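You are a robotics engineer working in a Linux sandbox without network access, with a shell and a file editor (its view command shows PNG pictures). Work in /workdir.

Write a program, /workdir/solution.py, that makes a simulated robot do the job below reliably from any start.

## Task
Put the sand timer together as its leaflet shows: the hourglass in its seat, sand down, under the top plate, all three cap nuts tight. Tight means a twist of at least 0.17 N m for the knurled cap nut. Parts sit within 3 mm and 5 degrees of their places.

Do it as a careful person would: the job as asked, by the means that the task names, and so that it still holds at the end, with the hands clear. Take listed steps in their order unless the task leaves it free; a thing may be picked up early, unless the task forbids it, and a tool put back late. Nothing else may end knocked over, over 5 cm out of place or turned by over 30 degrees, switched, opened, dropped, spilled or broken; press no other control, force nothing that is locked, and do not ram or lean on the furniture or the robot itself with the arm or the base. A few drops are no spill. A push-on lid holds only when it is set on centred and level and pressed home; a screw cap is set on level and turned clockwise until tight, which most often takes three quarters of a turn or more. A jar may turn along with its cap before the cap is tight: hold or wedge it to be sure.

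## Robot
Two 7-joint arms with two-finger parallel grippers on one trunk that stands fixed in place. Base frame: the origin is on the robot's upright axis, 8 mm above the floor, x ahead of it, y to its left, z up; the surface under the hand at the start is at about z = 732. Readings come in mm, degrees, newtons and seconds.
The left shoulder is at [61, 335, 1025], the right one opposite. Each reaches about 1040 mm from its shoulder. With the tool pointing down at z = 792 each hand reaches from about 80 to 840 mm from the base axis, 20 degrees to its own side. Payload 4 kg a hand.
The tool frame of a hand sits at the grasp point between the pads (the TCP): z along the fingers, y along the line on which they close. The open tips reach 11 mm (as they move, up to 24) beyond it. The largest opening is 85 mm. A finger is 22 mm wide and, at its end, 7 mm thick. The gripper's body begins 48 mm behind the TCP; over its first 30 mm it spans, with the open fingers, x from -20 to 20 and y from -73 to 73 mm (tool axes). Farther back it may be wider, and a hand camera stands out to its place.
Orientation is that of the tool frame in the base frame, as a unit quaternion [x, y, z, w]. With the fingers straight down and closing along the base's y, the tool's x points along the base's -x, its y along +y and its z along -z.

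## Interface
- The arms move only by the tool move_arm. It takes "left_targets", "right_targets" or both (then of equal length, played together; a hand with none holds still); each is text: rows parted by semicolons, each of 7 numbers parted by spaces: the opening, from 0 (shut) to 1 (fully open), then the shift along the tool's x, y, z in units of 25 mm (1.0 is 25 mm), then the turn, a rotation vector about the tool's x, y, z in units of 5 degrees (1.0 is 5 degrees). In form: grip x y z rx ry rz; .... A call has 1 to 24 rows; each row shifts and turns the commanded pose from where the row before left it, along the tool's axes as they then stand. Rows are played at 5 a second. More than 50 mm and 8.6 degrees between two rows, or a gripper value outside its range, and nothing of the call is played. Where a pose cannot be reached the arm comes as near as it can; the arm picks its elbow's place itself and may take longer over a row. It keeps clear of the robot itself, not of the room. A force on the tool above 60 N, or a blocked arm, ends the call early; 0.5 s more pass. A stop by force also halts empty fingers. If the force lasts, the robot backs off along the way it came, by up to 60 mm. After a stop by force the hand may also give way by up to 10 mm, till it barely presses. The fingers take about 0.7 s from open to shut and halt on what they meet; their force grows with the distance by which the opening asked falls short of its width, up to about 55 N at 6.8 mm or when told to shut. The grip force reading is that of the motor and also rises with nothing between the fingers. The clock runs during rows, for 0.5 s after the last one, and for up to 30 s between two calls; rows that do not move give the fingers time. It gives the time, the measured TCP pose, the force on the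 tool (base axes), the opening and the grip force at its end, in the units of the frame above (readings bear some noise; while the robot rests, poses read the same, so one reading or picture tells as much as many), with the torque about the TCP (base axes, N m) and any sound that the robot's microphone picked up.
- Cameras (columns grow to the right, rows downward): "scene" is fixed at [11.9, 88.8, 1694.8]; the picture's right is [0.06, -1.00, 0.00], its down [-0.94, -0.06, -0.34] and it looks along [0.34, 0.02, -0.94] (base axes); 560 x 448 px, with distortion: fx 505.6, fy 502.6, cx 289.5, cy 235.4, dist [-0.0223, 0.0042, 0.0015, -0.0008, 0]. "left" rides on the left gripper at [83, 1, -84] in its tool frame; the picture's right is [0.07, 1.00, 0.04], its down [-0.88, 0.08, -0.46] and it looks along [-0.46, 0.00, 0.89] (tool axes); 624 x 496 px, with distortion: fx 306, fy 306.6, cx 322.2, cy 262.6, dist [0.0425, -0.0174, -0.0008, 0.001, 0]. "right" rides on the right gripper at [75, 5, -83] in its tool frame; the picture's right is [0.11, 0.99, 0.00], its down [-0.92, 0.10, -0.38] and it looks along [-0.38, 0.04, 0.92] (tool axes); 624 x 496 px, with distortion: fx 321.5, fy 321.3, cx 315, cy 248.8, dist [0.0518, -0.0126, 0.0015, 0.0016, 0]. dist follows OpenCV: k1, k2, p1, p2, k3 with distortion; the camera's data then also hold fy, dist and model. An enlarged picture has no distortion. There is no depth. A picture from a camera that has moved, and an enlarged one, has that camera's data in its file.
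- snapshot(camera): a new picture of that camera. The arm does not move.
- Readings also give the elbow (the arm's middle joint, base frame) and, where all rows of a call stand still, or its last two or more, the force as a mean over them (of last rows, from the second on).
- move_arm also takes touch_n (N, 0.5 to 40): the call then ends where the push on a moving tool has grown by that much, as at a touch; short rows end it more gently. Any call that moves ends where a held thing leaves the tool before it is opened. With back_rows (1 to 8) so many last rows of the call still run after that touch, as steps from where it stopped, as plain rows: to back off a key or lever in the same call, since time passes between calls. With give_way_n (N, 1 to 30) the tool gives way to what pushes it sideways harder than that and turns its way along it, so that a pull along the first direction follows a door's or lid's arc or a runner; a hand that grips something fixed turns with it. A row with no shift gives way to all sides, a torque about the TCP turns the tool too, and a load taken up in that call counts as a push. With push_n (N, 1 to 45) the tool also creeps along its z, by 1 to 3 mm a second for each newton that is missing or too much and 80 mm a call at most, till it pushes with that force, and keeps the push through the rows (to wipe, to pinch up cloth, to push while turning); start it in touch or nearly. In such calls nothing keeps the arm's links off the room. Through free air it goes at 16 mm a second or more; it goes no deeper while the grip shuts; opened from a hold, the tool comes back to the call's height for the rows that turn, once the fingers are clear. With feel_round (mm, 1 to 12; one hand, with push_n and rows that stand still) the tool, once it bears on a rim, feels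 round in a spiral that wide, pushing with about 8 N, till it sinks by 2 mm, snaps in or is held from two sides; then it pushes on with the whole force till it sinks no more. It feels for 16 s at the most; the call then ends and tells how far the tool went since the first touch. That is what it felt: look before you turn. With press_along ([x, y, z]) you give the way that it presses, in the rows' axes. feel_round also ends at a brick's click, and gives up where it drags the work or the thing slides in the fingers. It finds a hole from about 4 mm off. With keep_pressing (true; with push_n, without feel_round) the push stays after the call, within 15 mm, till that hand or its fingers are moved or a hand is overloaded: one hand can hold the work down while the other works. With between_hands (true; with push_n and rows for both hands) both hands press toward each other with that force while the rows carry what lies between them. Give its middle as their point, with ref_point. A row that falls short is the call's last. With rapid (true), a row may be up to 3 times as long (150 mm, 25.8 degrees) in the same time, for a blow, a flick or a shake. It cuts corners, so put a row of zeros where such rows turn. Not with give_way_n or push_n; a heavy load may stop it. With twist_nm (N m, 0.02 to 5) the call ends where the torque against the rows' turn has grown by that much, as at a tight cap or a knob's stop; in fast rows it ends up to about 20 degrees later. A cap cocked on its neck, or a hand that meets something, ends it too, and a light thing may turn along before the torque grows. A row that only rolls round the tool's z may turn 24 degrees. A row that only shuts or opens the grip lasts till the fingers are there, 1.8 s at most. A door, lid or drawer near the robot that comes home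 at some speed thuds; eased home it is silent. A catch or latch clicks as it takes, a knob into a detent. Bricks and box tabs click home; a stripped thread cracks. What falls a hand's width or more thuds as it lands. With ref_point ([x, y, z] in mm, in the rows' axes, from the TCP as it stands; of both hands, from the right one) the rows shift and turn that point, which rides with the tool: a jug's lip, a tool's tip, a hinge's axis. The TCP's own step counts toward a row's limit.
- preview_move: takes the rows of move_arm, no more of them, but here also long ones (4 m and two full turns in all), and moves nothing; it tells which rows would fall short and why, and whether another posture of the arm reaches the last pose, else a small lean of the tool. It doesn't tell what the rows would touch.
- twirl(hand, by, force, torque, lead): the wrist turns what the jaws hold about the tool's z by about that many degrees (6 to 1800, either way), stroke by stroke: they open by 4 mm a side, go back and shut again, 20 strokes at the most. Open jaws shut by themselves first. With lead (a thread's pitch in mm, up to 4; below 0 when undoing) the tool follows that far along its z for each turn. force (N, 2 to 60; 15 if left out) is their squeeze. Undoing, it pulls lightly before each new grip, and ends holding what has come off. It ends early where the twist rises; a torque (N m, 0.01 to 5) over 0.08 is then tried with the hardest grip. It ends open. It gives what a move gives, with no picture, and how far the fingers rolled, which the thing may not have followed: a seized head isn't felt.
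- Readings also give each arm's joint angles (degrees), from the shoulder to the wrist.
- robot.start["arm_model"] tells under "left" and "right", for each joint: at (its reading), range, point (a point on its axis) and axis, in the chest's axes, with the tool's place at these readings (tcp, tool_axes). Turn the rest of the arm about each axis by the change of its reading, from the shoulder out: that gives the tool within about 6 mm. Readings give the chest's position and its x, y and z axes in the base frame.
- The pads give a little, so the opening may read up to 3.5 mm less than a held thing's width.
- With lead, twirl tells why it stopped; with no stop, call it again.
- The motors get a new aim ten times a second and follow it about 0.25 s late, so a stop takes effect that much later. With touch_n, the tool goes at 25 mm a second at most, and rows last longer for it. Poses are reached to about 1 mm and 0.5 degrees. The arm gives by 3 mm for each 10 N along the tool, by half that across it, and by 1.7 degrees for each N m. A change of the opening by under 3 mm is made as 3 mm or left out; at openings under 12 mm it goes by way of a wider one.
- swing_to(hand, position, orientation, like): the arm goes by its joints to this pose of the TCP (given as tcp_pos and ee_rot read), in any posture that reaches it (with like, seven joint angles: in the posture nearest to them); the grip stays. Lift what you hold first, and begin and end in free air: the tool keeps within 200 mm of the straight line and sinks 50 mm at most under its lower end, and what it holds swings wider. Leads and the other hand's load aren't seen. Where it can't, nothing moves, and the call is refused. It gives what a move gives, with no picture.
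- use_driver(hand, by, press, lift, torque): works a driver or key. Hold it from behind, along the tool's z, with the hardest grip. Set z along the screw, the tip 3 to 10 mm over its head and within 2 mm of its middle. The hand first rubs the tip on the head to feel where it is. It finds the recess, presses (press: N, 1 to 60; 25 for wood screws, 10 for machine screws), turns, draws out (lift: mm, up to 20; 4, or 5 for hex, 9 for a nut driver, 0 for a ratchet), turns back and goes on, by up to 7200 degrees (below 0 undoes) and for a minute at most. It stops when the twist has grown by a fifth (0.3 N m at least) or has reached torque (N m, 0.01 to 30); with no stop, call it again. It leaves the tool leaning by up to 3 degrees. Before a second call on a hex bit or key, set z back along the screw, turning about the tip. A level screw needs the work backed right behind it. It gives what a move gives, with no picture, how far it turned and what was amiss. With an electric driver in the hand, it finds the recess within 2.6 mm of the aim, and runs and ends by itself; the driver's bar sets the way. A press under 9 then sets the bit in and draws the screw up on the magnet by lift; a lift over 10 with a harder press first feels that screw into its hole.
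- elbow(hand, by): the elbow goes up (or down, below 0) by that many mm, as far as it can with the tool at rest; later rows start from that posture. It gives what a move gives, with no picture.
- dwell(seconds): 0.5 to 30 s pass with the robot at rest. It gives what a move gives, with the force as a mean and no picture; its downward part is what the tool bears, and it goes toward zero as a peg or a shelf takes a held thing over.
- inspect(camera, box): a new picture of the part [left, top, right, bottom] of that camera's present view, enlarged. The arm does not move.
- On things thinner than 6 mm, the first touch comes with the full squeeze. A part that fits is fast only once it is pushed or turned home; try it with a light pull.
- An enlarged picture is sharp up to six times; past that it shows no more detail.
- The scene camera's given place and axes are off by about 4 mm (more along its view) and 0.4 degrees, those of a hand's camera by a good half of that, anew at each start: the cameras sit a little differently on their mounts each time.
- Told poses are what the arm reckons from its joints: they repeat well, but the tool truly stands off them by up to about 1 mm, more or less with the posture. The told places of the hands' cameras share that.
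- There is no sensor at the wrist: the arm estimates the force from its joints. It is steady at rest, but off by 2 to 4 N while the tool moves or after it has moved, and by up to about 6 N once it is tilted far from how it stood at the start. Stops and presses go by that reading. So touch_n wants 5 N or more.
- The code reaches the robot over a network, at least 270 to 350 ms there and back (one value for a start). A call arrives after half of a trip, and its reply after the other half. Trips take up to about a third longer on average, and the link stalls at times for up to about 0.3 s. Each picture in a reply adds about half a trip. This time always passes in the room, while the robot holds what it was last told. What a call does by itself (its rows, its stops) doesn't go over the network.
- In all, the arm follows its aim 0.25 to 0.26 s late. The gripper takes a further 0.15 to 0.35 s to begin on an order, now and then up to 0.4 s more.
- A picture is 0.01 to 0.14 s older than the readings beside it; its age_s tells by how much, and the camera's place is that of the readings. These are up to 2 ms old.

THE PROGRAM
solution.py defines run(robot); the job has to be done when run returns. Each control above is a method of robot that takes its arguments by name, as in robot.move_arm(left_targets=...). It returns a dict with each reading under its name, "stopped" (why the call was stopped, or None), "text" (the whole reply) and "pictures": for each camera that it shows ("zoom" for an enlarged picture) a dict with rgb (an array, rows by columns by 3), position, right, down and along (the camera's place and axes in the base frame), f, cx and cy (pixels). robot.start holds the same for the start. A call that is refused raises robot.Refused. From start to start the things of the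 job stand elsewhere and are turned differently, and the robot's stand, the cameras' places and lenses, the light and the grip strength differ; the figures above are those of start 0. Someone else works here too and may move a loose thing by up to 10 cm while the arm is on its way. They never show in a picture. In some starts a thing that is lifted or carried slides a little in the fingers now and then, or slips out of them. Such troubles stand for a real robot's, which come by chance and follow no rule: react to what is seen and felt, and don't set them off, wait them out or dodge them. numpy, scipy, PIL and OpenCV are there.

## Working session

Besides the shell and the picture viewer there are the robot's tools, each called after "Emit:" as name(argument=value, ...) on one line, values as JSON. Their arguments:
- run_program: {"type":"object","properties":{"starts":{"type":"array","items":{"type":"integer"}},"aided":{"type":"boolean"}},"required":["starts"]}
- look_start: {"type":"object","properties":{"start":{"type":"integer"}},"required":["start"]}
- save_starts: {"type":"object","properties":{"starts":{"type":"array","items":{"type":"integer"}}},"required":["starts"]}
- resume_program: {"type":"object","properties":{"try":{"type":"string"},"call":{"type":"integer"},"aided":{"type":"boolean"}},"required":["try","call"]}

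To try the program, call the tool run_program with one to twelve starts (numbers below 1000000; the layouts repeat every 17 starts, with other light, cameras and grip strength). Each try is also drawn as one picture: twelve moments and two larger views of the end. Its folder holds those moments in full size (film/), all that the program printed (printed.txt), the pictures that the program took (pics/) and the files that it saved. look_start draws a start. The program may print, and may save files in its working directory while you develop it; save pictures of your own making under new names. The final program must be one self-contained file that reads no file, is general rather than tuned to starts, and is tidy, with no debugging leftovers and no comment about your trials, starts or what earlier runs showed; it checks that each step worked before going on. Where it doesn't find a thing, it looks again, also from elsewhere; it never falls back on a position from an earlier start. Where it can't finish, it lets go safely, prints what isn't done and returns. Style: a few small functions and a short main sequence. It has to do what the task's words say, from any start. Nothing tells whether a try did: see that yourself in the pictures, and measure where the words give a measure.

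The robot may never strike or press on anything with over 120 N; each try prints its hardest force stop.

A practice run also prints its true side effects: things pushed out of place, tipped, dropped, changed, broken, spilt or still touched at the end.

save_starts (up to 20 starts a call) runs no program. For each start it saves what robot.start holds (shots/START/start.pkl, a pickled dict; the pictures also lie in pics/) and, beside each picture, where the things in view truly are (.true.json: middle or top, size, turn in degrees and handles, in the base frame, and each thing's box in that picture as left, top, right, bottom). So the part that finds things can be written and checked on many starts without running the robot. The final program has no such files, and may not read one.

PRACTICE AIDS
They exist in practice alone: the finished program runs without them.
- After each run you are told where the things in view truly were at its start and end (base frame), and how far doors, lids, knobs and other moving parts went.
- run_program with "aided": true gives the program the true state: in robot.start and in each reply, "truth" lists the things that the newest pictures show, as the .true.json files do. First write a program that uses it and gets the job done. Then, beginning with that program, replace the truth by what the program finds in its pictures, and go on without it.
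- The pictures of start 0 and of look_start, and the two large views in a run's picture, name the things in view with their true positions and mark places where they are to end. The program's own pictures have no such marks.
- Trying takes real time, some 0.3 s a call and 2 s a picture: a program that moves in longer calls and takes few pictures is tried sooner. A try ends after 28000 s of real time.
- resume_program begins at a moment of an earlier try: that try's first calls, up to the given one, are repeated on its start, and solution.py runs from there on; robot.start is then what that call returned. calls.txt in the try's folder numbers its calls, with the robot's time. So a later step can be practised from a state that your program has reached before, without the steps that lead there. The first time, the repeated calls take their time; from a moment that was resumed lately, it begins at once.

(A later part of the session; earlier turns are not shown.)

View /workdir/dev/m0.png

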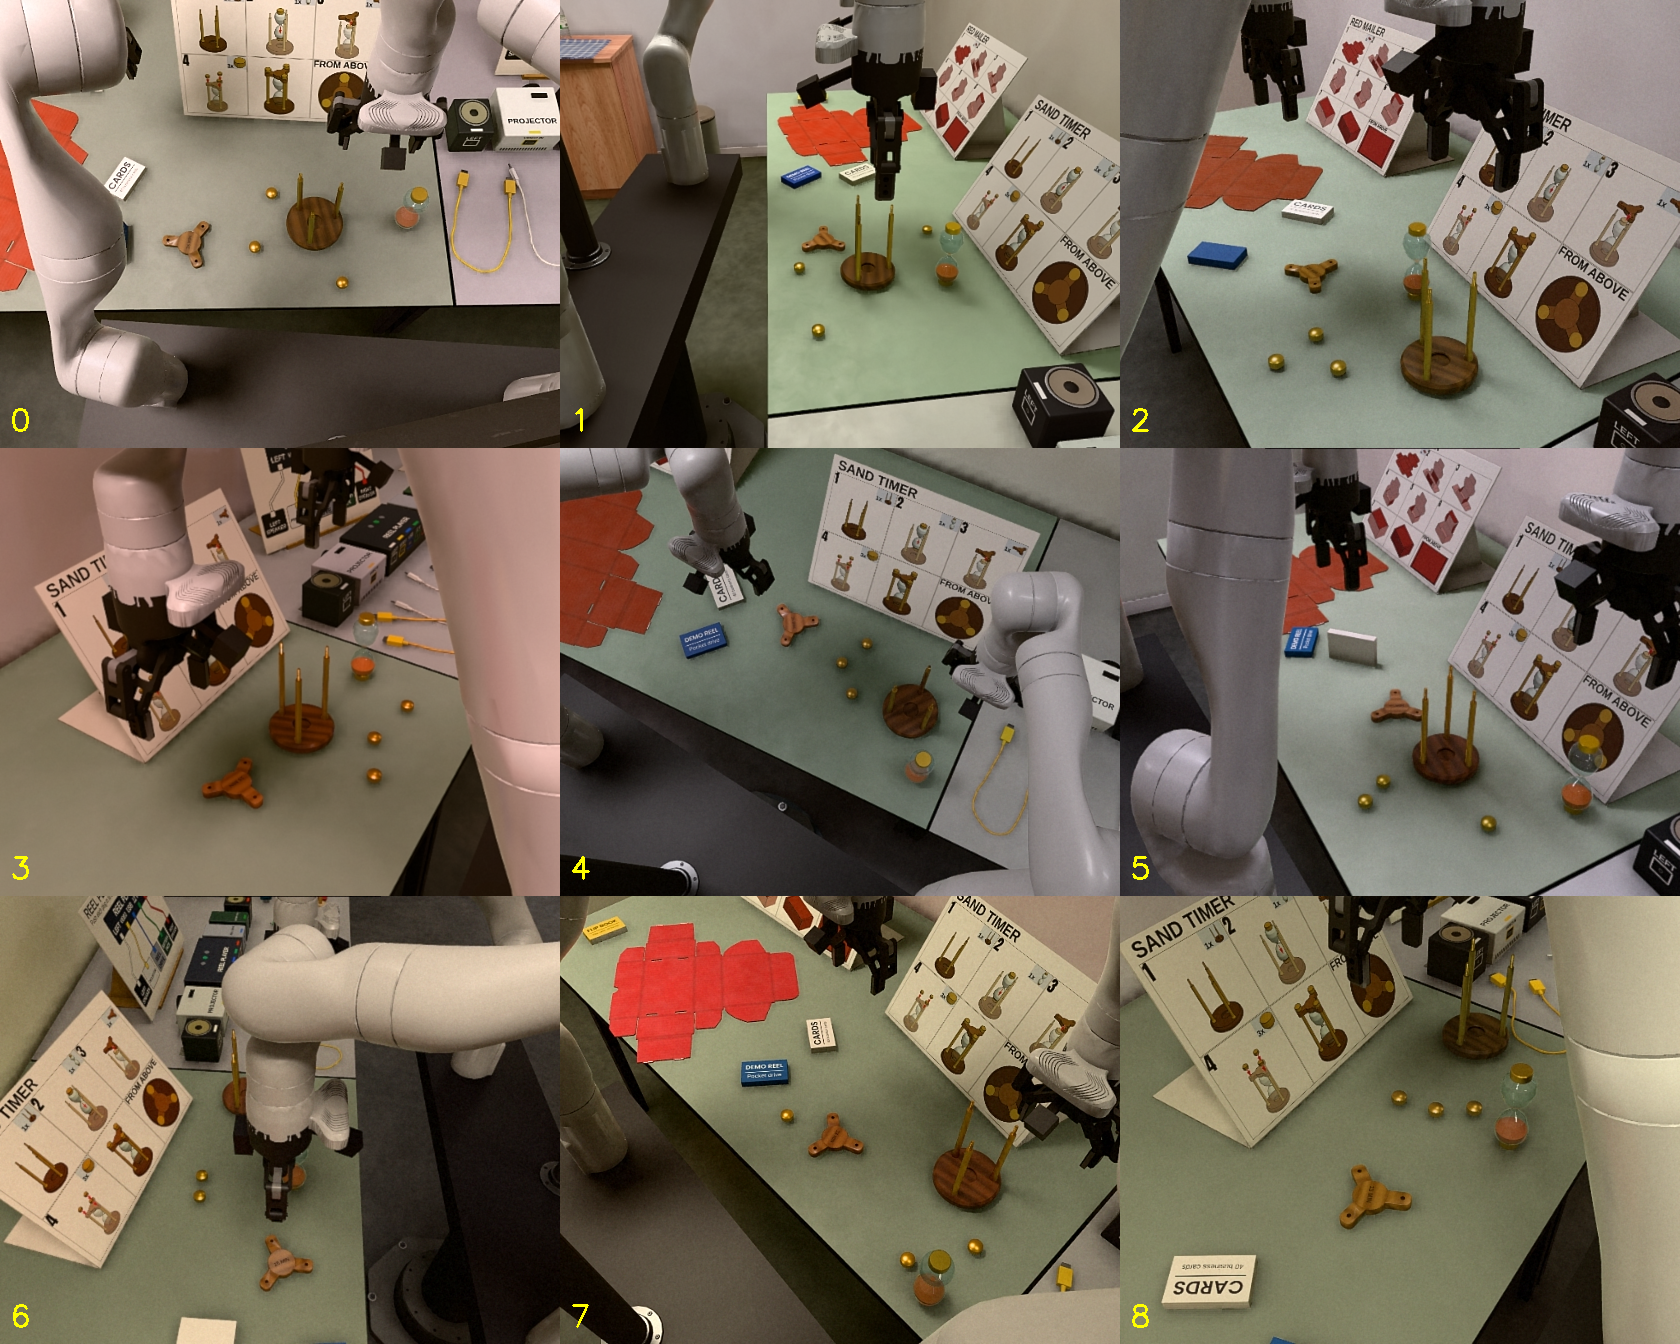

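View /workdir/dev/m1.png

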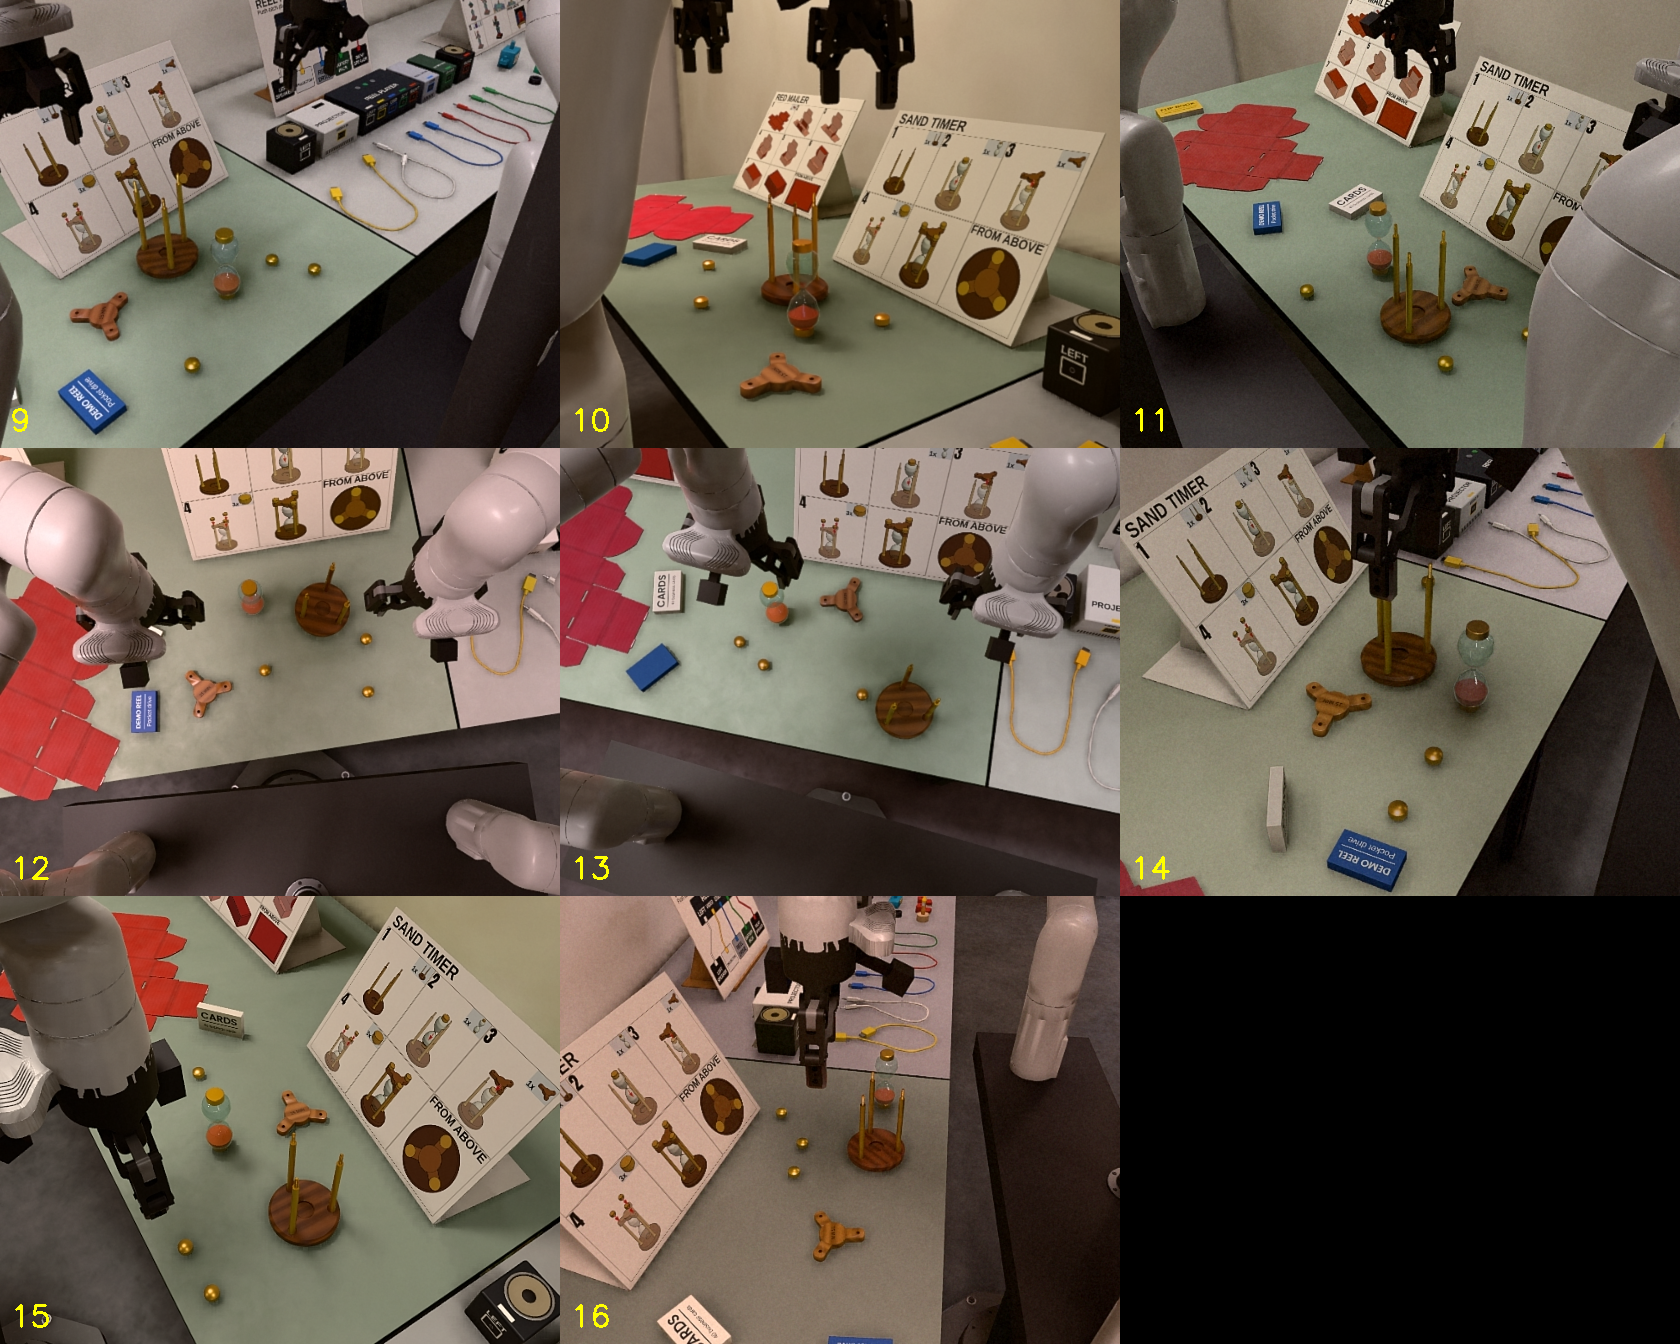

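```bash
cd /workdir; cat > dev/truth.py <<'E'
import json,glob
def truth(s):
    T={}
    for f in sorted(glob.glob(f'/workdir/shots/{s}/pics/*.true.json')):
        for t in json.load(open(f))['things']:
            T[(t['name'],tuple(t['centre']))]=t
    return list(T.values())
if __name__=='__main__':
  for s in range(17):
    print('--',s)
    for t in sorted(truth(s),key=lambda t:t['name']):
        if any(k in t['name'] for k in ['sand timer','hourglass','top plate','cap nut','leaflet']):
            print('  ',t['name'],t['centre'],t.get('size'),t.get('yaw'),t.get('tilt'),t.get('foot_top_z'))
    print('    others:',sorted({t['name'] for t in truth(s)}-{'sand timer frame','hourglass','three-armed top plate','knurled cap nut','leaflet'}))
E
python3 dev/truth.py
```

```text
-- 0
   hourglass [403.0, -112.0, 801.0] [47.0, 47.0, 139.0] 152.0 0 [731.0, 871.0]
   knurled cap nut [447.0, 162.0, 740.0] [22.0, 22.0, 18.0] 44.0 0 [731.0, 749.0]
   knurled cap nut [265.0, 10.0, 740.0] [22.0, 22.0, 18.0] -154.0 0 [731.0, 749.0]
   knurled cap nut [327.0, 186.0, 740.0] [22.0, 22.0, 18.0] 13.0 0 [731.0, 749.0]
   leaflet [725.0, 161.0, 864.0] [420.0, 193.0, 265.0] -90.0 0 [731.0, 997.0]
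   leaflet [759.0, 781.0, 864.0] [420.0, 193.0, 265.0] -86.0 0 [731.0, 997.0]
   sand timer frame [385.0, 70.0, 817.0] [114.0, 114.0, 170.0] -161.0 0 [731.0, 902.0]
   three-armed top plate [328.0, 326.0, 738.0] [101.0, 88.0, 14.0] -3.0 0 [732.0, 745.0]
    others: ['business card box', 'demo reel box', 'red mailer back wall', 'red mailer lid', 'red mailer right back ear', 'red mailer right lid wing', 'red mailer right outer wall', 'red mailer tuck flap']
-- 1
   hourglass [628.0, -76.0, 794.0] [43.0, 43.0, 125.0] 174.0 0 [731.0, 856.0]
   knurled cap nut [618.0, 87.0, 739.0] [20.0, 20.0, 16.0] 113.0 0 [731.0, 747.0]
   knurled cap nut [356.0, -38.0, 739.0] [20.0, 20.0, 16.0] -122.0 0 [731.0, 747.0]
   knurled cap nut [397.0, -203.0, 739.0] [20.0, 20.0, 16.0] 157.0 0 [731.0, 747.0]
   leaflet [821.0, -30.0, 864.0] [420.0, 193.0, 265.0] -78.0 0 [731.0, 997.0]
   sand timer frame [485.0, -51.0, 808.0] [103.0, 103.0, 153.0] -90.0 0 [731.0, 884.0]
   three-armed top plate [393.0, 46.0, 737.0] [91.0, 79.0, 12.0] 122.0 0 [731.0, 744.0]
    others: ['business card box', 'demo reel box', 'red mailer right inner wall', 'red mailer right outer wall', 'red mailer right wall top', 'white sound plug', 'yellow video lead', 'yellow video plug']
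-- 2
   hourglass [607.0, -18.0, 793.0] [43.0, 43.0, 126.0] -67.0 0 [730.0, 856.0]
   knurled cap nut [357.0, -28.0, 738.0] [20.0, 20.0, 16.0] 38.0 0 [730.0, 746.0]
   knurled cap nut [429.0, -11.0, 738.0] [20.0, 20.0, 16.0] 24.0 0 [730.0, 746.0]
   knurled cap nut [417.0, -89.0, 738.0] [20.0, 20.0, 16.0] -139.0 0 [730.0, 746.0]
   leaflet [778.0, -117.0, 863.0] [420.0, 193.0, 265.0] -101.0 0 [730.0, 996.0]
   sand timer frame [527.0, -165.0, 807.0] [103.0, 103.0, 154.0] 115.0 0 [730.0, 884.0]
   three-armed top plate [514.0, 129.0, 736.0] [92.0, 79.0, 12.0] -84.0 0 [730.0, 742.0]
    others: ['business card box', 'demo reel box', 'red mailer right back ear', 'red mailer right lid wing', 'red mailer tuck flap', 'white sound plug', 'yellow video lead', 'yellow video plug']
-- 3
   hourglass [448.0, -194.0, 805.0] [44.0, 44.0, 130.0] 98.0 0 [740.0, 870.0]
   knurled cap nut [330.0, 22.0, 748.0] [21.0, 21.0, 16.0] 158.0 0 [740.0, 756.0]
   knurled cap nut [362.0, -51.0, 748.0] [21.0, 21.0, 16.0] -88.0 0 [740.0, 756.0]
   knurled cap nut [345.0, -150.0, 748.0] [21.0, 21.0, 16.0] -140.0 0 [740.0, 756.0]
   leaflet [734.0, -47.0, 872.0] [420.0, 193.0, 265.0] -92.0 0 [740.0, 1005.0]
   sand timer frame [474.0, -15.0, 819.0] [107.0, 107.0, 159.0] 21.0 0 [740.0, 899.0]
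   three-armed top plate [491.0, 138.0, 746.0] [95.0, 82.0, 13.0] 75.0 0 [740.0, 752.0]
    others: ['business card box', 'demo reel box', 'red mailer right front ear', 'red mailer right inner wall', 'red mailer right wall top', 'white sound plug', 'yellow video lead', 'yellow video plug']
-- 4
   hourglass [369.0, -284.0, 809.0] [48.0, 48.0, 141.0] -80.0 0 [738.0, 879.0]
   knurled cap nut [444.0, -87.0, 747.0] [23.0, 23.0, 18.0] 44.0 0 [738.0, 756.0]
   knurled cap nut [559.0, -56.0, 747.0] [23.0, 23.0, 18.0] -23.0 0 [738.0, 756.0]
   knurled cap nut [493.0, -33.0, 747.0] [23.0, 23.0, 18.0] -49.0 0 [738.0, 756.0]
   leaflet [740.0, -61.0, 871.0] [420.0, 193.0, 265.0] -84.0 0 [738.0, 1003.0]
   sand timer frame [476.0, -211.0, 824.0] [116.0, 116.0, 172.0] 153.0 0 [738.0, 910.0]
   three-armed top plate [521.0, 99.0, 745.0] [103.0, 89.0, 14.0] -140.0 0 [738.0, 752.0]
    others: ['business card box', 'demo reel box', 'red mailer right inner wall', 'red mailer right wall top', 'white sound lead', 'white sound plug', 'yellow video lead', 'yellow video plug']
-- 5
   hourglass [541.0, -360.0, 812.0] [43.0, 43.0, 128.0] 41.0 0 [748.0, 876.0]
   knurled cap nut [291.0, -196.0, 756.0] [21.0, 21.0, 16.0] -106.0 0 [748.0, 764.0]
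   knurled cap nut [334.0, -176.0, 756.0] [21.0, 21.0, 16.0] 86.0 0 [748.0, 764.0]
   knurled cap nut [415.0, -323.0, 756.0] [21.0, 21.0, 16.0] 12.0 0 [748.0, 764.0]
   leaflet [690.0, -178.0, 881.0] [420.0, 193.0, 265.0] -94.0 0 [748.0, 1014.0]
   sand timer frame [442.0, -185.0, 826.0] [105.0, 105.0, 156.0] 82.0 0 [748.0, 904.0]
   three-armed top plate [449.0, -30.0, 754.0] [93.0, 80.0, 12.0] -29.0 0 [748.0, 761.0]
    others: ['business card box', 'demo reel box', 'red mailer right inner wall', 'red mailer right wall top', 'white sound plug', 'yellow video lead', 'yellow video plug']
-- 6
    others: []
-- 7
   hourglass [315.0, -240.0, 813.0] [49.0, 49.0, 143.0] 178.0 0 [742.0, 885.0]
   knurled cap nut [330.0, -183.0, 751.0] [23.0, 23.0, 18.0] -176.0 0 [742.0, 760.0]
   knurled cap nut [360.0, 168.0, 751.0] [23.0, 23.0, 18.0] 45.0 0 [742.0, 760.0]
   knurled cap nut [428.0, -238.0, 751.0] [23.0, 23.0, 18.0] 23.0 0 [742.0, 760.0]
   leaflet [761.0, 33.0, 875.0] [420.0, 193.0, 265.0] -99.0 0 [742.0, 1007.0]
   sand timer frame [515.0, -144.0, 829.0] [117.0, 117.0, 174.0] 101.0 0 [742.0, 916.0]
   three-armed top plate [399.0, 62.0, 749.0] [104.0, 90.0, 14.0] -156.0 0 [742.0, 756.0]
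    others: ['business card box', 'demo reel box', 'red mailer right back ear', 'red mailer right lid wing', 'red mailer tuck flap', 'white sound plug', 'yellow video lead', 'yellow video plug']
-- 8
   hourglass [319.0, 13.0, 812.0] [45.0, 45.0, 133.0] 9.0 0 [746.0, 879.0]
   knurled cap nut [489.0, 32.0, 754.0] [21.0, 21.0, 17.0] 64.0 0 [746.0, 763.0]
   knurled cap nut [389.0, -11.0, 754.0] [21.0, 21.0, 17.0] 121.0 0 [746.0, 763.0]
   knurled cap nut [432.0, 22.0, 754.0] [21.0, 21.0, 17.0] -85.0 0 [746.0, 763.0]
   leaflet [704.0, 18.0, 878.0] [420.0, 193.0, 265.0] -88.0 0 [746.0, 1011.0]
   sand timer frame [471.0, -160.0, 827.0] [109.0, 109.0, 163.0] -7.0 0 [746.0, 909.0]
   three-armed top plate [410.0, 197.0, 752.0] [97.0, 84.0, 13.0] 117.0 0 [746.0, 759.0]
    others: ['business card box', 'demo reel box', 'white sound lead', 'white sound plug', 'yellow video lead', 'yellow video plug']
-- 9
   hourglass [392.0, -64.0, 811.0] [45.0, 45.0, 134.0] -117.0 0 [744.0, 878.0]
   knurled cap nut [308.0, 70.0, 752.0] [22.0, 22.0, 17.0] 132.0 0 [744.0, 761.0]
   knurled cap nut [330.0, -211.0, 752.0] [22.0, 22.0, 17.0] -93.0 0 [744.0, 761.0]
   knurled cap nut [397.0, -172.0, 752.0] [22.0, 22.0, 17.0] 167.0 0 [744.0, 761.0]
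   leaflet [728.0, -69.0, 877.0] [420.0, 193.0, 265.0] -83.0 0 [744.0, 1009.0]
   sand timer frame [530.0, -42.0, 826.0] [110.0, 110.0, 163.0] 66.0 0 [744.0, 907.0]
   three-armed top plate [487.0, 122.0, 750.0] [97.0, 84.0, 13.0] -42.0 0 [744.0, 757.0]
    others: ['business card box', 'demo reel box', 'red mailer right front ear', 'red mailer right inner wall', 'white sound lead', 'white sound plug', 'yellow video lead', 'yellow video plug']
-- 10
   hourglass [441.0, -32.0, 805.0] [44.0, 44.0, 129.0] 76.0 0 [741.0, 870.0]
   knurled cap nut [458.0, 282.0, 749.0] [21.0, 21.0, 16.0] 7.0 0 [741.0, 757.0]
   knurled cap nut [372.0, 135.0, 749.0] [21.0, 21.0, 16.0] -32.0 0 [741.0, 757.0]
   knurled cap nut [541.0, -79.0, 749.0] [21.0, 21.0, 16.0] -95.0 0 [741.0, 757.0]
   leaflet [733.0, -35.0, 873.0] [420.0, 193.0, 265.0] -95.0 0 [741.0, 1006.0]
   sand timer frame [510.0, 90.0, 820.0] [106.0, 106.0, 158.0] -90.0 0 [741.0, 898.0]
   three-armed top plate [337.0, -121.0, 747.0] [94.0, 81.0, 13.0] 91.0 0 [741.0, 753.0]
    others: ['business card box', 'demo reel box', 'red mailer right lid wing', 'yellow video lead', 'yellow video plug']
-- 11
   hourglass [377.0, 218.0, 801.0] [46.0, 46.0, 134.0] -119.0 0 [734.0, 868.0]
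   knurled cap nut [245.0, 238.0, 742.0] [22.0, 22.0, 17.0] -33.0 0 [734.0, 751.0]
   knurled cap nut [464.0, -51.0, 742.0] [22.0, 22.0, 17.0] -4.0 0 [734.0, 751.0]
   knurled cap nut [327.0, -20.0, 742.0] [22.0, 22.0, 17.0] -103.0 0 [734.0, 751.0]
   leaflet [678.0, 157.0, 866.0] [420.0, 193.0, 265.0] -88.0 0 [734.0, 999.0]
   sand timer frame [351.0, 83.0, 816.0] [110.0, 110.0, 164.0] 9.0 0 [734.0, 898.0]
   three-armed top plate [479.0, 71.0, 740.0] [98.0, 84.0, 13.0] -147.0 0 [734.0, 747.0]
    others: ['business card box', 'demo reel box', 'white sound lead', 'white sound plug', 'yellow video lead', 'yellow video plug']
-- 12
   hourglass [531.0, 55.0, 814.0] [47.0, 47.0, 137.0] -166.0 0 [745.0, 882.0]
   knurled cap nut [333.0, -160.0, 754.0] [22.0, 22.0, 17.0] 116.0 0 [745.0, 763.0]
   knurled cap nut [395.0, 42.0, 754.0] [22.0, 22.0, 17.0] -117.0 0 [745.0, 763.0]
   knurled cap nut [440.0, -169.0, 754.0] [22.0, 22.0, 17.0] 66.0 0 [745.0, 763.0]
   leaflet [753.0, -30.0, 878.0] [420.0, 193.0, 265.0] -86.0 0 [745.0, 1010.0]
   sand timer frame [510.0, -86.0, 829.0] [113.0, 113.0, 168.0] -106.0 0 [745.0, 913.0]
   three-armed top plate [370.0, 170.0, 752.0] [100.0, 86.0, 13.0] -52.0 0 [745.0, 758.0]
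    others: ['business card box', 'demo reel box', 'red mailer right back ear', 'red mailer right inner wall', 'red mailer right lid wing', 'yellow video lead', 'yellow video plug']
-- 13
   hourglass [486.0, 228.0, 809.0] [46.0, 46.0, 135.0] -142.0 0 [742.0, 877.0]
   knurled cap nut [413.0, 285.0, 750.0] [22.0, 22.0, 17.0] -174.0 0 [742.0, 759.0]
   knurled cap nut [380.0, 225.0, 750.0] [22.0, 22.0, 17.0] -123.0 0 [742.0, 759.0]
   knurled cap nut [373.0, 23.0, 750.0] [22.0, 22.0, 17.0] -83.0 0 [742.0, 759.0]
   leaflet [736.0, 38.0, 874.0] [420.0, 193.0, 265.0] -85.0 0 [742.0, 1007.0]
   sand timer frame [366.0, -62.0, 824.0] [111.0, 111.0, 165.0] -69.0 0 [742.0, 907.0]
   three-armed top plate [553.0, 114.0, 748.0] [98.0, 85.0, 13.0] 19.0 0 [742.0, 755.0]
    others: ['business card box', 'demo reel box', 'yellow video lead', 'yellow video plug']
-- 14
   hourglass [394.0, 16.0, 820.0] [49.0, 49.0, 144.0] 1.0 0 [748.0, 892.0]
   knurled cap nut [401.0, 134.0, 757.0] [23.0, 23.0, 18.0] 155.0 0 [748.0, 766.0]
   knurled cap nut [406.0, 233.0, 757.0] [23.0, 23.0, 18.0] -17.0 0 [748.0, 766.0]
   knurled cap nut [571.0, -242.0, 757.0] [23.0, 23.0, 18.0] -68.0 0 [748.0, 766.0]
   leaflet [783.0, -39.0, 881.0] [420.0, 193.0, 265.0] -86.0 0 [748.0, 1014.0]
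   sand timer frame [527.0, -25.0, 836.0] [118.0, 118.0, 176.0] 5.0 0 [748.0, 924.0]
   three-armed top plate [567.0, 118.0, 755.0] [105.0, 91.0, 14.0] 8.0 0 [748.0, 762.0]
    others: ['business card box', 'demo reel box', 'red mailer right back ear', 'red mailer right inner wall', 'red mailer right lid wing', 'red mailer right wall top', 'white sound plug', 'yellow video lead', 'yellow video plug']
-- 15
   hourglass [575.0, 6.0, 810.0] [45.0, 45.0, 133.0] -149.0 0 [743.0, 877.0]
   knurled cap nut [448.0, -139.0, 752.0] [22.0, 22.0, 17.0] -96.0 0 [743.0, 760.0]
   knurled cap nut [610.0, 168.0, 752.0] [22.0, 22.0, 17.0] 22.0 0 [743.0, 760.0]
   knurled cap nut [453.0, -219.0, 752.0] [22.0, 22.0, 17.0] 108.0 0 [743.0, 760.0]
   sand timer frame [631.0, -173.0, 825.0] [110.0, 110.0, 163.0] 2.0 0 [743.0, 906.0]
   three-armed top plate [722.0, 5.0, 750.0] [97.0, 84.0, 13.0] -7.0 0 [743.0, 756.0]
    others: ['business card box', 'demo reel box', 'red mailer right front ear', 'yellow video lead']
-- 16
   hourglass [365.0, -187.0, 795.0] [42.0, 42.0, 124.0] 32.0 0 [733.0, 857.0]
   knurled cap nut [511.0, 15.0, 741.0] [20.0, 20.0, 16.0] -14.0 0 [733.0, 748.0]
   knurled cap nut [507.0, -57.0, 741.0] [20.0, 20.0, 16.0] -20.0 0 [733.0, 748.0]
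   knurled cap nut [559.0, -137.0, 741.0] [20.0, 20.0, 16.0] -64.0 0 [733.0, 748.0]
   leaflet [746.0, 32.0, 865.0] [420.0, 193.0, 265.0] -104.0 0 [733.0, 998.0]
   sand timer frame [375.0, -53.0, 809.0] [102.0, 102.0, 152.0] -40.0 0 [733.0, 884.0]
   three-armed top plate [423.0, 138.0, 739.0] [90.0, 78.0, 12.0] 96.0 0 [733.0, 745.0]
    others: ['business card box', 'demo reel box', 'red mailer right inner wall', 'yellow video lead', 'yellow video plug']
```

```bash
cd /workdir; cat > solution.py <<'E'
import numpy as np, cv2, pickle
def run(robot):
    s=robot.start
    print([m for m in dir(robot) if not m.startswith('_')])
    print(s['truth'] if not isinstance(s['truth'],dict) else s['truth'].keys())
    boxes={'l1':[300,110,400,200],'l2':[350,130,470,220],'l3':[430,140,540,240],'l4':[280,190,360,280],'l5':[320,210,410,300],'l6':[380,220,500,330],
      'frame':[185,180,285,320],'top':[195,185,270,250],'base':[195,260,275,345],'plate':[175,340,270,410],'nut':[305,305,340,335],'nut2':[125,285,160,315]}
    for k,b in boxes.items():
        r=robot.inspect(camera='scene',box=b)
        p=r['pictures']['zoom']
        print(k,{a:(v if a!='rgb' else v.shape) for a,v in p.items()}, r['t'] if 't' in r else None)
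        cv2.imwrite(f'z_{k}.png',p['rgb'][:,:,::-1])
    print(r['text']); print(r.keys())
E
```

```text
(no output)
```

Emit:
run_program(starts=[10], aided=true)

```text
start 10: the program ran to its end; ended at 6 s after 12 calls; force stops 0; side effects: none; picture: runs/002_start10/film.png
truly, at the start (base frame, mm): sand timer frame middle [510.0, 90.0, 820.0], turned -90.0 degrees; hourglass middle [441.0, -32.0, 805.0], turned 76.0 degrees; three-armed top plate middle [337.0, -121.0, 747.0], turned 91.0 degrees; knurled cap nut middle [458.0, 282.0, 749.0], turned 7.0 degrees; knurled cap nut middle [372.0, 135.0, 749.0], turned -32.0 degrees; knurled cap nut middle [541.0, -79.0, 749.0], turned -95.0 degrees; business card box middle [533.0, 380.0, 748.0], turned -63.0 degrees; demo reel box middle [401.0, 405.0, 748.0], turned -153.0 degrees; yellow video plug middle [438.0, -366.0, 746.0], turned -101.0 degrees; leaflet middle [733.0, -35.0, 873.0], turned -95.0 degrees; red mailer right lid wing middle [497.0, 515.0, 742.0], turned to 0.0 degrees (shut 90.0, open 0.0); yellow video lead middle [349.0, -402.0, 743.0]; yellow video plug middle [490.0, -417.0, 746.0], turned -90.0 degrees
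truly, at the end (base frame, mm): sand timer frame middle [510.0, 90.0, 820.0], turned -90.0 degrees; hourglass middle [441.0, -32.0, 805.0], turned 76.0 degrees; three-armed top plate middle [337.0, -121.0, 747.0], turned 91.0 degrees; knurled cap nut middle [458.0, 282.0, 749.0], turned 7.0 degrees; knurled cap nut middle [372.0, 135.0, 749.0], turned -32.0 degrees; knurled cap nut middle [541.0, -79.0, 749.0], turned -95.0 degrees; business card box middle [533.0, 380.0, 748.0], turned -63.0 degrees; demo reel box middle [401.0, 405.0, 748.0], turned -153.0 degrees; yellow video plug middle [438.0, -366.0, 746.0], turned -101.0 degrees; leaflet middle [733.0, -35.0, 873.0], turned -95.0 degrees; yellow video lead middle [349.0, -402.0, 743.0]; red mailer right lid wing middle [497.0, 515.0, 742.0], turned to 0.0 degrees (shut 90.0, open 0.0); yellow video plug middle [490.0, -417.0, 746.0], turned -90.0 degrees
truly, parts that move: red mailer right lid wing turns from 90 (shut) to 0 (open) degrees: 0 at the start, 0 to 0 on the way, 0 at the end
ight': array([ 0.7863, -0.6179,  0.    ]), 'down': array([-0.1604, -0.2041, -0.9657]), 'along': array([ 0.5967,  0.7593, -0.2596]), 'f': 3009.2, 'cx': 58.8, 'cy': 163.0, 'age_s': 0.066, 'rgb': (445, 560, 3)} None
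l5 {'position': array([   9.1, -651.1, 1100.6]), 'right': array([ 0.7863, -0.6179,  0.    ]), 'down': array([-0.1604, -0.2041, -0.9657]), 'along': array([ 0.5967,  0.7593, -0.2596]), 'f': 3006.4, 'cx': -164.1, 'cy': 64.1, 'age_s': 0.081, 'rgb': (445, 560, 3)} None
l6 {'position': array([   9.1, -651.1, 1100.6]), 'right': array([ 0.7863, -0.6179,  0.    ]), 'down': array([-0.1604, -0.2041, -0.9657]), 'along': array([ 0.5967,  0.7593, -0.2596]), 'f': 2457.2, 'cx': -387.5, 'cy': 11.8, 'age_s': 0.106, 'rgb': (445, 560, 3)} None
frame {'position': array([   9.1, -651.1, 1100.6]), 'right': array([ 0.7863, -0.6179,  0.    ]), 'down': array([-0.1604, -0.2041, -0.9657]), 'along': array([ 0.5967,  0.7593, -0.2596]), 'f': 1934.9, 'cx': 408.7, 'cy': 136.7, 'age_s': 0.065, 'rgb': (445, 560, 3)} None
top {'position': array([   9.1, -651.1, 1100.6]), 'right': array([ 0.7863, -0.6179,  0.    ]), 'down': array([-0.1604, -0.2041, -0.9657]), 'along': array([ 0.5967,  0.7593, -0.2596]), 'f': 4171.0, 'cx': 574.8, 'cy': 260.4, 'age_s': 0.09, 'rgb': (445, 560, 3)} None
base {'position': array([   9.1, -651.1, 1100.6]), 'right': array([ 0.7863, -0.6179,  0.    ]), 'down': array([-0.1604, -0.2041, -0.9657]), 'along': array([ 0.5967,  0.7593, -0.2596]), 'f': 3183.6, 'cx': 491.9, 'cy': -193.8, 'age_s': 0.105, 'rgb': (445, 560, 3)} None
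plate {'position': array([   9.1, -651.1, 1100.6]), 'right': array([ 0.7863, -0.6179,  0.    ]), 'down': array([-0.1604, -0.2041, -0.9657]), 'along': array([ 0.5967,  0.7593, -0.2596]), 'f': 3574.1, 'cx': 591.8, 'cy': -671.7, 'age_s': 0.064, 'rgb': (445, 560, 3)} None
nut {'position': array([   9.1, -651.1, 1100.6]), 'right': array([ 0.7863, -0.6179,  0.    ]), 'down': array([-0.1604, -0.2041, -0.9657]), 'along': array([ 0.5967,  0.7593, -0.2596]), 'f': 9027.5, 'cx': -421.2, 'cy': -1218.1, 'age_s': 0.089, 'rgb': (445, 560, 3)} None
nut2 {'position': array([   9.1, -651.1, 1100.6]), 'right': array([ 0.7863, -0.6179,  0.    ]), 'down': array([-0.1604, -0.2041, -0.9657]), 'along': array([ 0.5967,  0.7593, -0.2596]), 'f': 9002.9, 'cx': 2251.0, 'cy': -917.8, 'age_s': 0.105, 'rgb': (445, 560, 3)} None
14.83 times; it has an f, cx and cy of its own
dict_keys(['stopped', 'text', '14.83 times; it has an f, cx and cy of its own', 'truth', 'pictures'])
```

```bash
cd /workdir/runs/002_start10; ls . *; head -c 1500 printed.txt; cat calls.txt; cat > /workdir/dev/mont.py <<'E'
import sys,cv2,numpy as np,os
def mont(ims,cols,out,w=None):
    w=w or max(i.shape[1] for i in ims); 
    ims=[cv2.resize(i,(w,int(round(i.shape[0]*w/i.shape[1]))),interpolation=cv2.INTER_AREA) for i in ims]
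    h=max(i.shape[0] for i in ims)
    ims=[cv2.copyMakeBorder(i,0,h-i.shape[0],0,0,cv2.BORDER_CONSTANT) for i in ims]
    while len(ims)%cols: ims.append(ims[0]*0)
    cv2.imwrite(out,np.vstack([np.hstack(ims[r:r+cols]) for r in range(0,len(ims),cols)]))
if __name__=='__main__':
    out,cols,w=sys.argv[1],int(sys.argv[2]),int(sys.argv[3])
    ims=[]
    for f in sys.argv[4:]:
        i=cv2.imread(f); cv2.putText(i,'/'.join(f.split('/')[-3:]).replace('pics/','').replace('runs/','')[:-4],(4,16),0,0.55,(0,255,255),1); ims.append(i)
    mont(ims,cols,out,w)
E
python3 /workdir/dev/mont.py /workdir/dev/a.png 3 560 $(find . -name 'z_l*.png' | sort); python3 /workdir/dev/mont.py /workdir/dev/b.png 3 560 $(find . -name 'z_[^l]*.png' | sort)
```

```text
calls.txt
film.png
printed.txt
solution.py
z_base.png
z_frame.png
z_l1.png
z_l2.png
z_l3.png
z_l4.png
z_l5.png
z_l6.png
z_nut.png
z_nut2.png
z_plate.png
z_top.png

.:
calls.txt
film
film.png
pics
printed.txt
solution.py
z_base.png
z_frame.png
z_l1.png
z_l2.png
z_l3.png
z_l4.png
z_l5.png
z_l6.png
z_nut.png
z_nut2.png
z_plate.png
z_top.png

film:
00_0s.png
01_0s.png
02_0s.png
03_5s.png
04_5s.png
05_5s.png
06_5s.png
07_5s.png
08_5s.png
09_6s.png
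10_6s.png
11_6s.png

pics:
000_left.json
000_left.png
000_right.json
000_right.png
000_scene.json
000_scene.png
001_zoom.json
001_zoom.png
002_zoom.json
002_zoom.png
003_zoom.json
003_zoom.png
004_zoom.json
004_zoom.png
005_zoom.json
005_zoom.png
006_zoom.json
006_zoom.png
007_zoom.json
007_zoom.png
008_zoom.json
008_zoom.png
009_zoom.json
009_zoom.png
010_zoom.json
010_zoom.png
011_zoom.json
011_zoom.png
013_zoom.json
013_zoom.png
['Refused', 'start']
[{'name': 'sand timer frame', 'centre': [510.0, 90.0, 820.0], 'size': [106.0, 106.0, 158.0], 'yaw': -90.0, 'tilt': 0, 'foot_top_z': [741.0, 898.0]}, {'name': 'hourglass', 'centre': [441.0, -32.0, 805.0], 'size': [44.0, 44.0, 129.0], 'yaw': 76.0, 'tilt': 0, 'foot_top_z': [741.0, 870.0]}, {'name': 'three-armed top plate', 'centre': [337.0, -121.0, 747.0], 'size': [94.0, 81.0, 13.0], 'yaw': 91.0, 'tilt': 0, 'foot_top_z': [741.0, 753.0]}, {'name': 'knurled cap nut', 'centre': [458.0, 282.0, 749.0], 'size': [21.0, 21.0, 16.0], 'yaw': 7.0, 'tilt': 0, 'foot_top_z': [741.0, 757.0]}, {'name': 'knurled cap nut', 'centre': [372.0, 135.0, 749.0], 'size': [21.0, 21.0, 16.0], 'yaw': -32.0, 'tilt': 0, 'foot_top_z': [741.0, 757.0]}, {'name': 'knurled cap nut', 'centre': [541.0, -79.0, 749.0], 'size': [21.0, 21.0, 16.0], 'yaw': -95.0, 'tilt': 0, 'foot_top_z': [741.0, 757.0]}, {'name': 'business card box', 'centre': [533.0, 380.0, 748.0], 'size': [90.0, 56.0, 15.0], 'yaw': -63.0, 'tilt': 0, 'foot_top_z': [741.0, 756.0]}, {'name': 'demo reel box', 'centre': [401.0, 405.0, 748.0], 'size': [91.0, 54.0, 15.0], 'yaw': -153.0, 'tilt': 180, 'foot_top_z': [741.0, 756.0]}, {'name': 'yellow video plug', 'centre': [438.0, -366.0, 746.0], 'size': [21.0, 12.0, 49.0], 'yaw': -101.0, 'tilt': 90, 'foot_top_z': [741.0, 752.0]}, {'name': 'leaflet', 'centre':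 [733.0, -35.0, 873.0], 'size': [420.0, 193.0, 265.0], 'yaw': -95.0, 'tilt': 0, 'foot_top_z': [741.0, 1006.0]}, {'name': 'red mailer ri1 0.2 s inspect
2 0.7 s inspect
3 1.2 s inspect
4 1.6 s inspect
5 2.1 s inspect
6 2.6 s inspect
7 3.1 s inspect
8 3.6 s inspect
9 4.1 s inspect
10 4.6 s inspect
11 5.1 s inspect
12 5.5 s inspect
```

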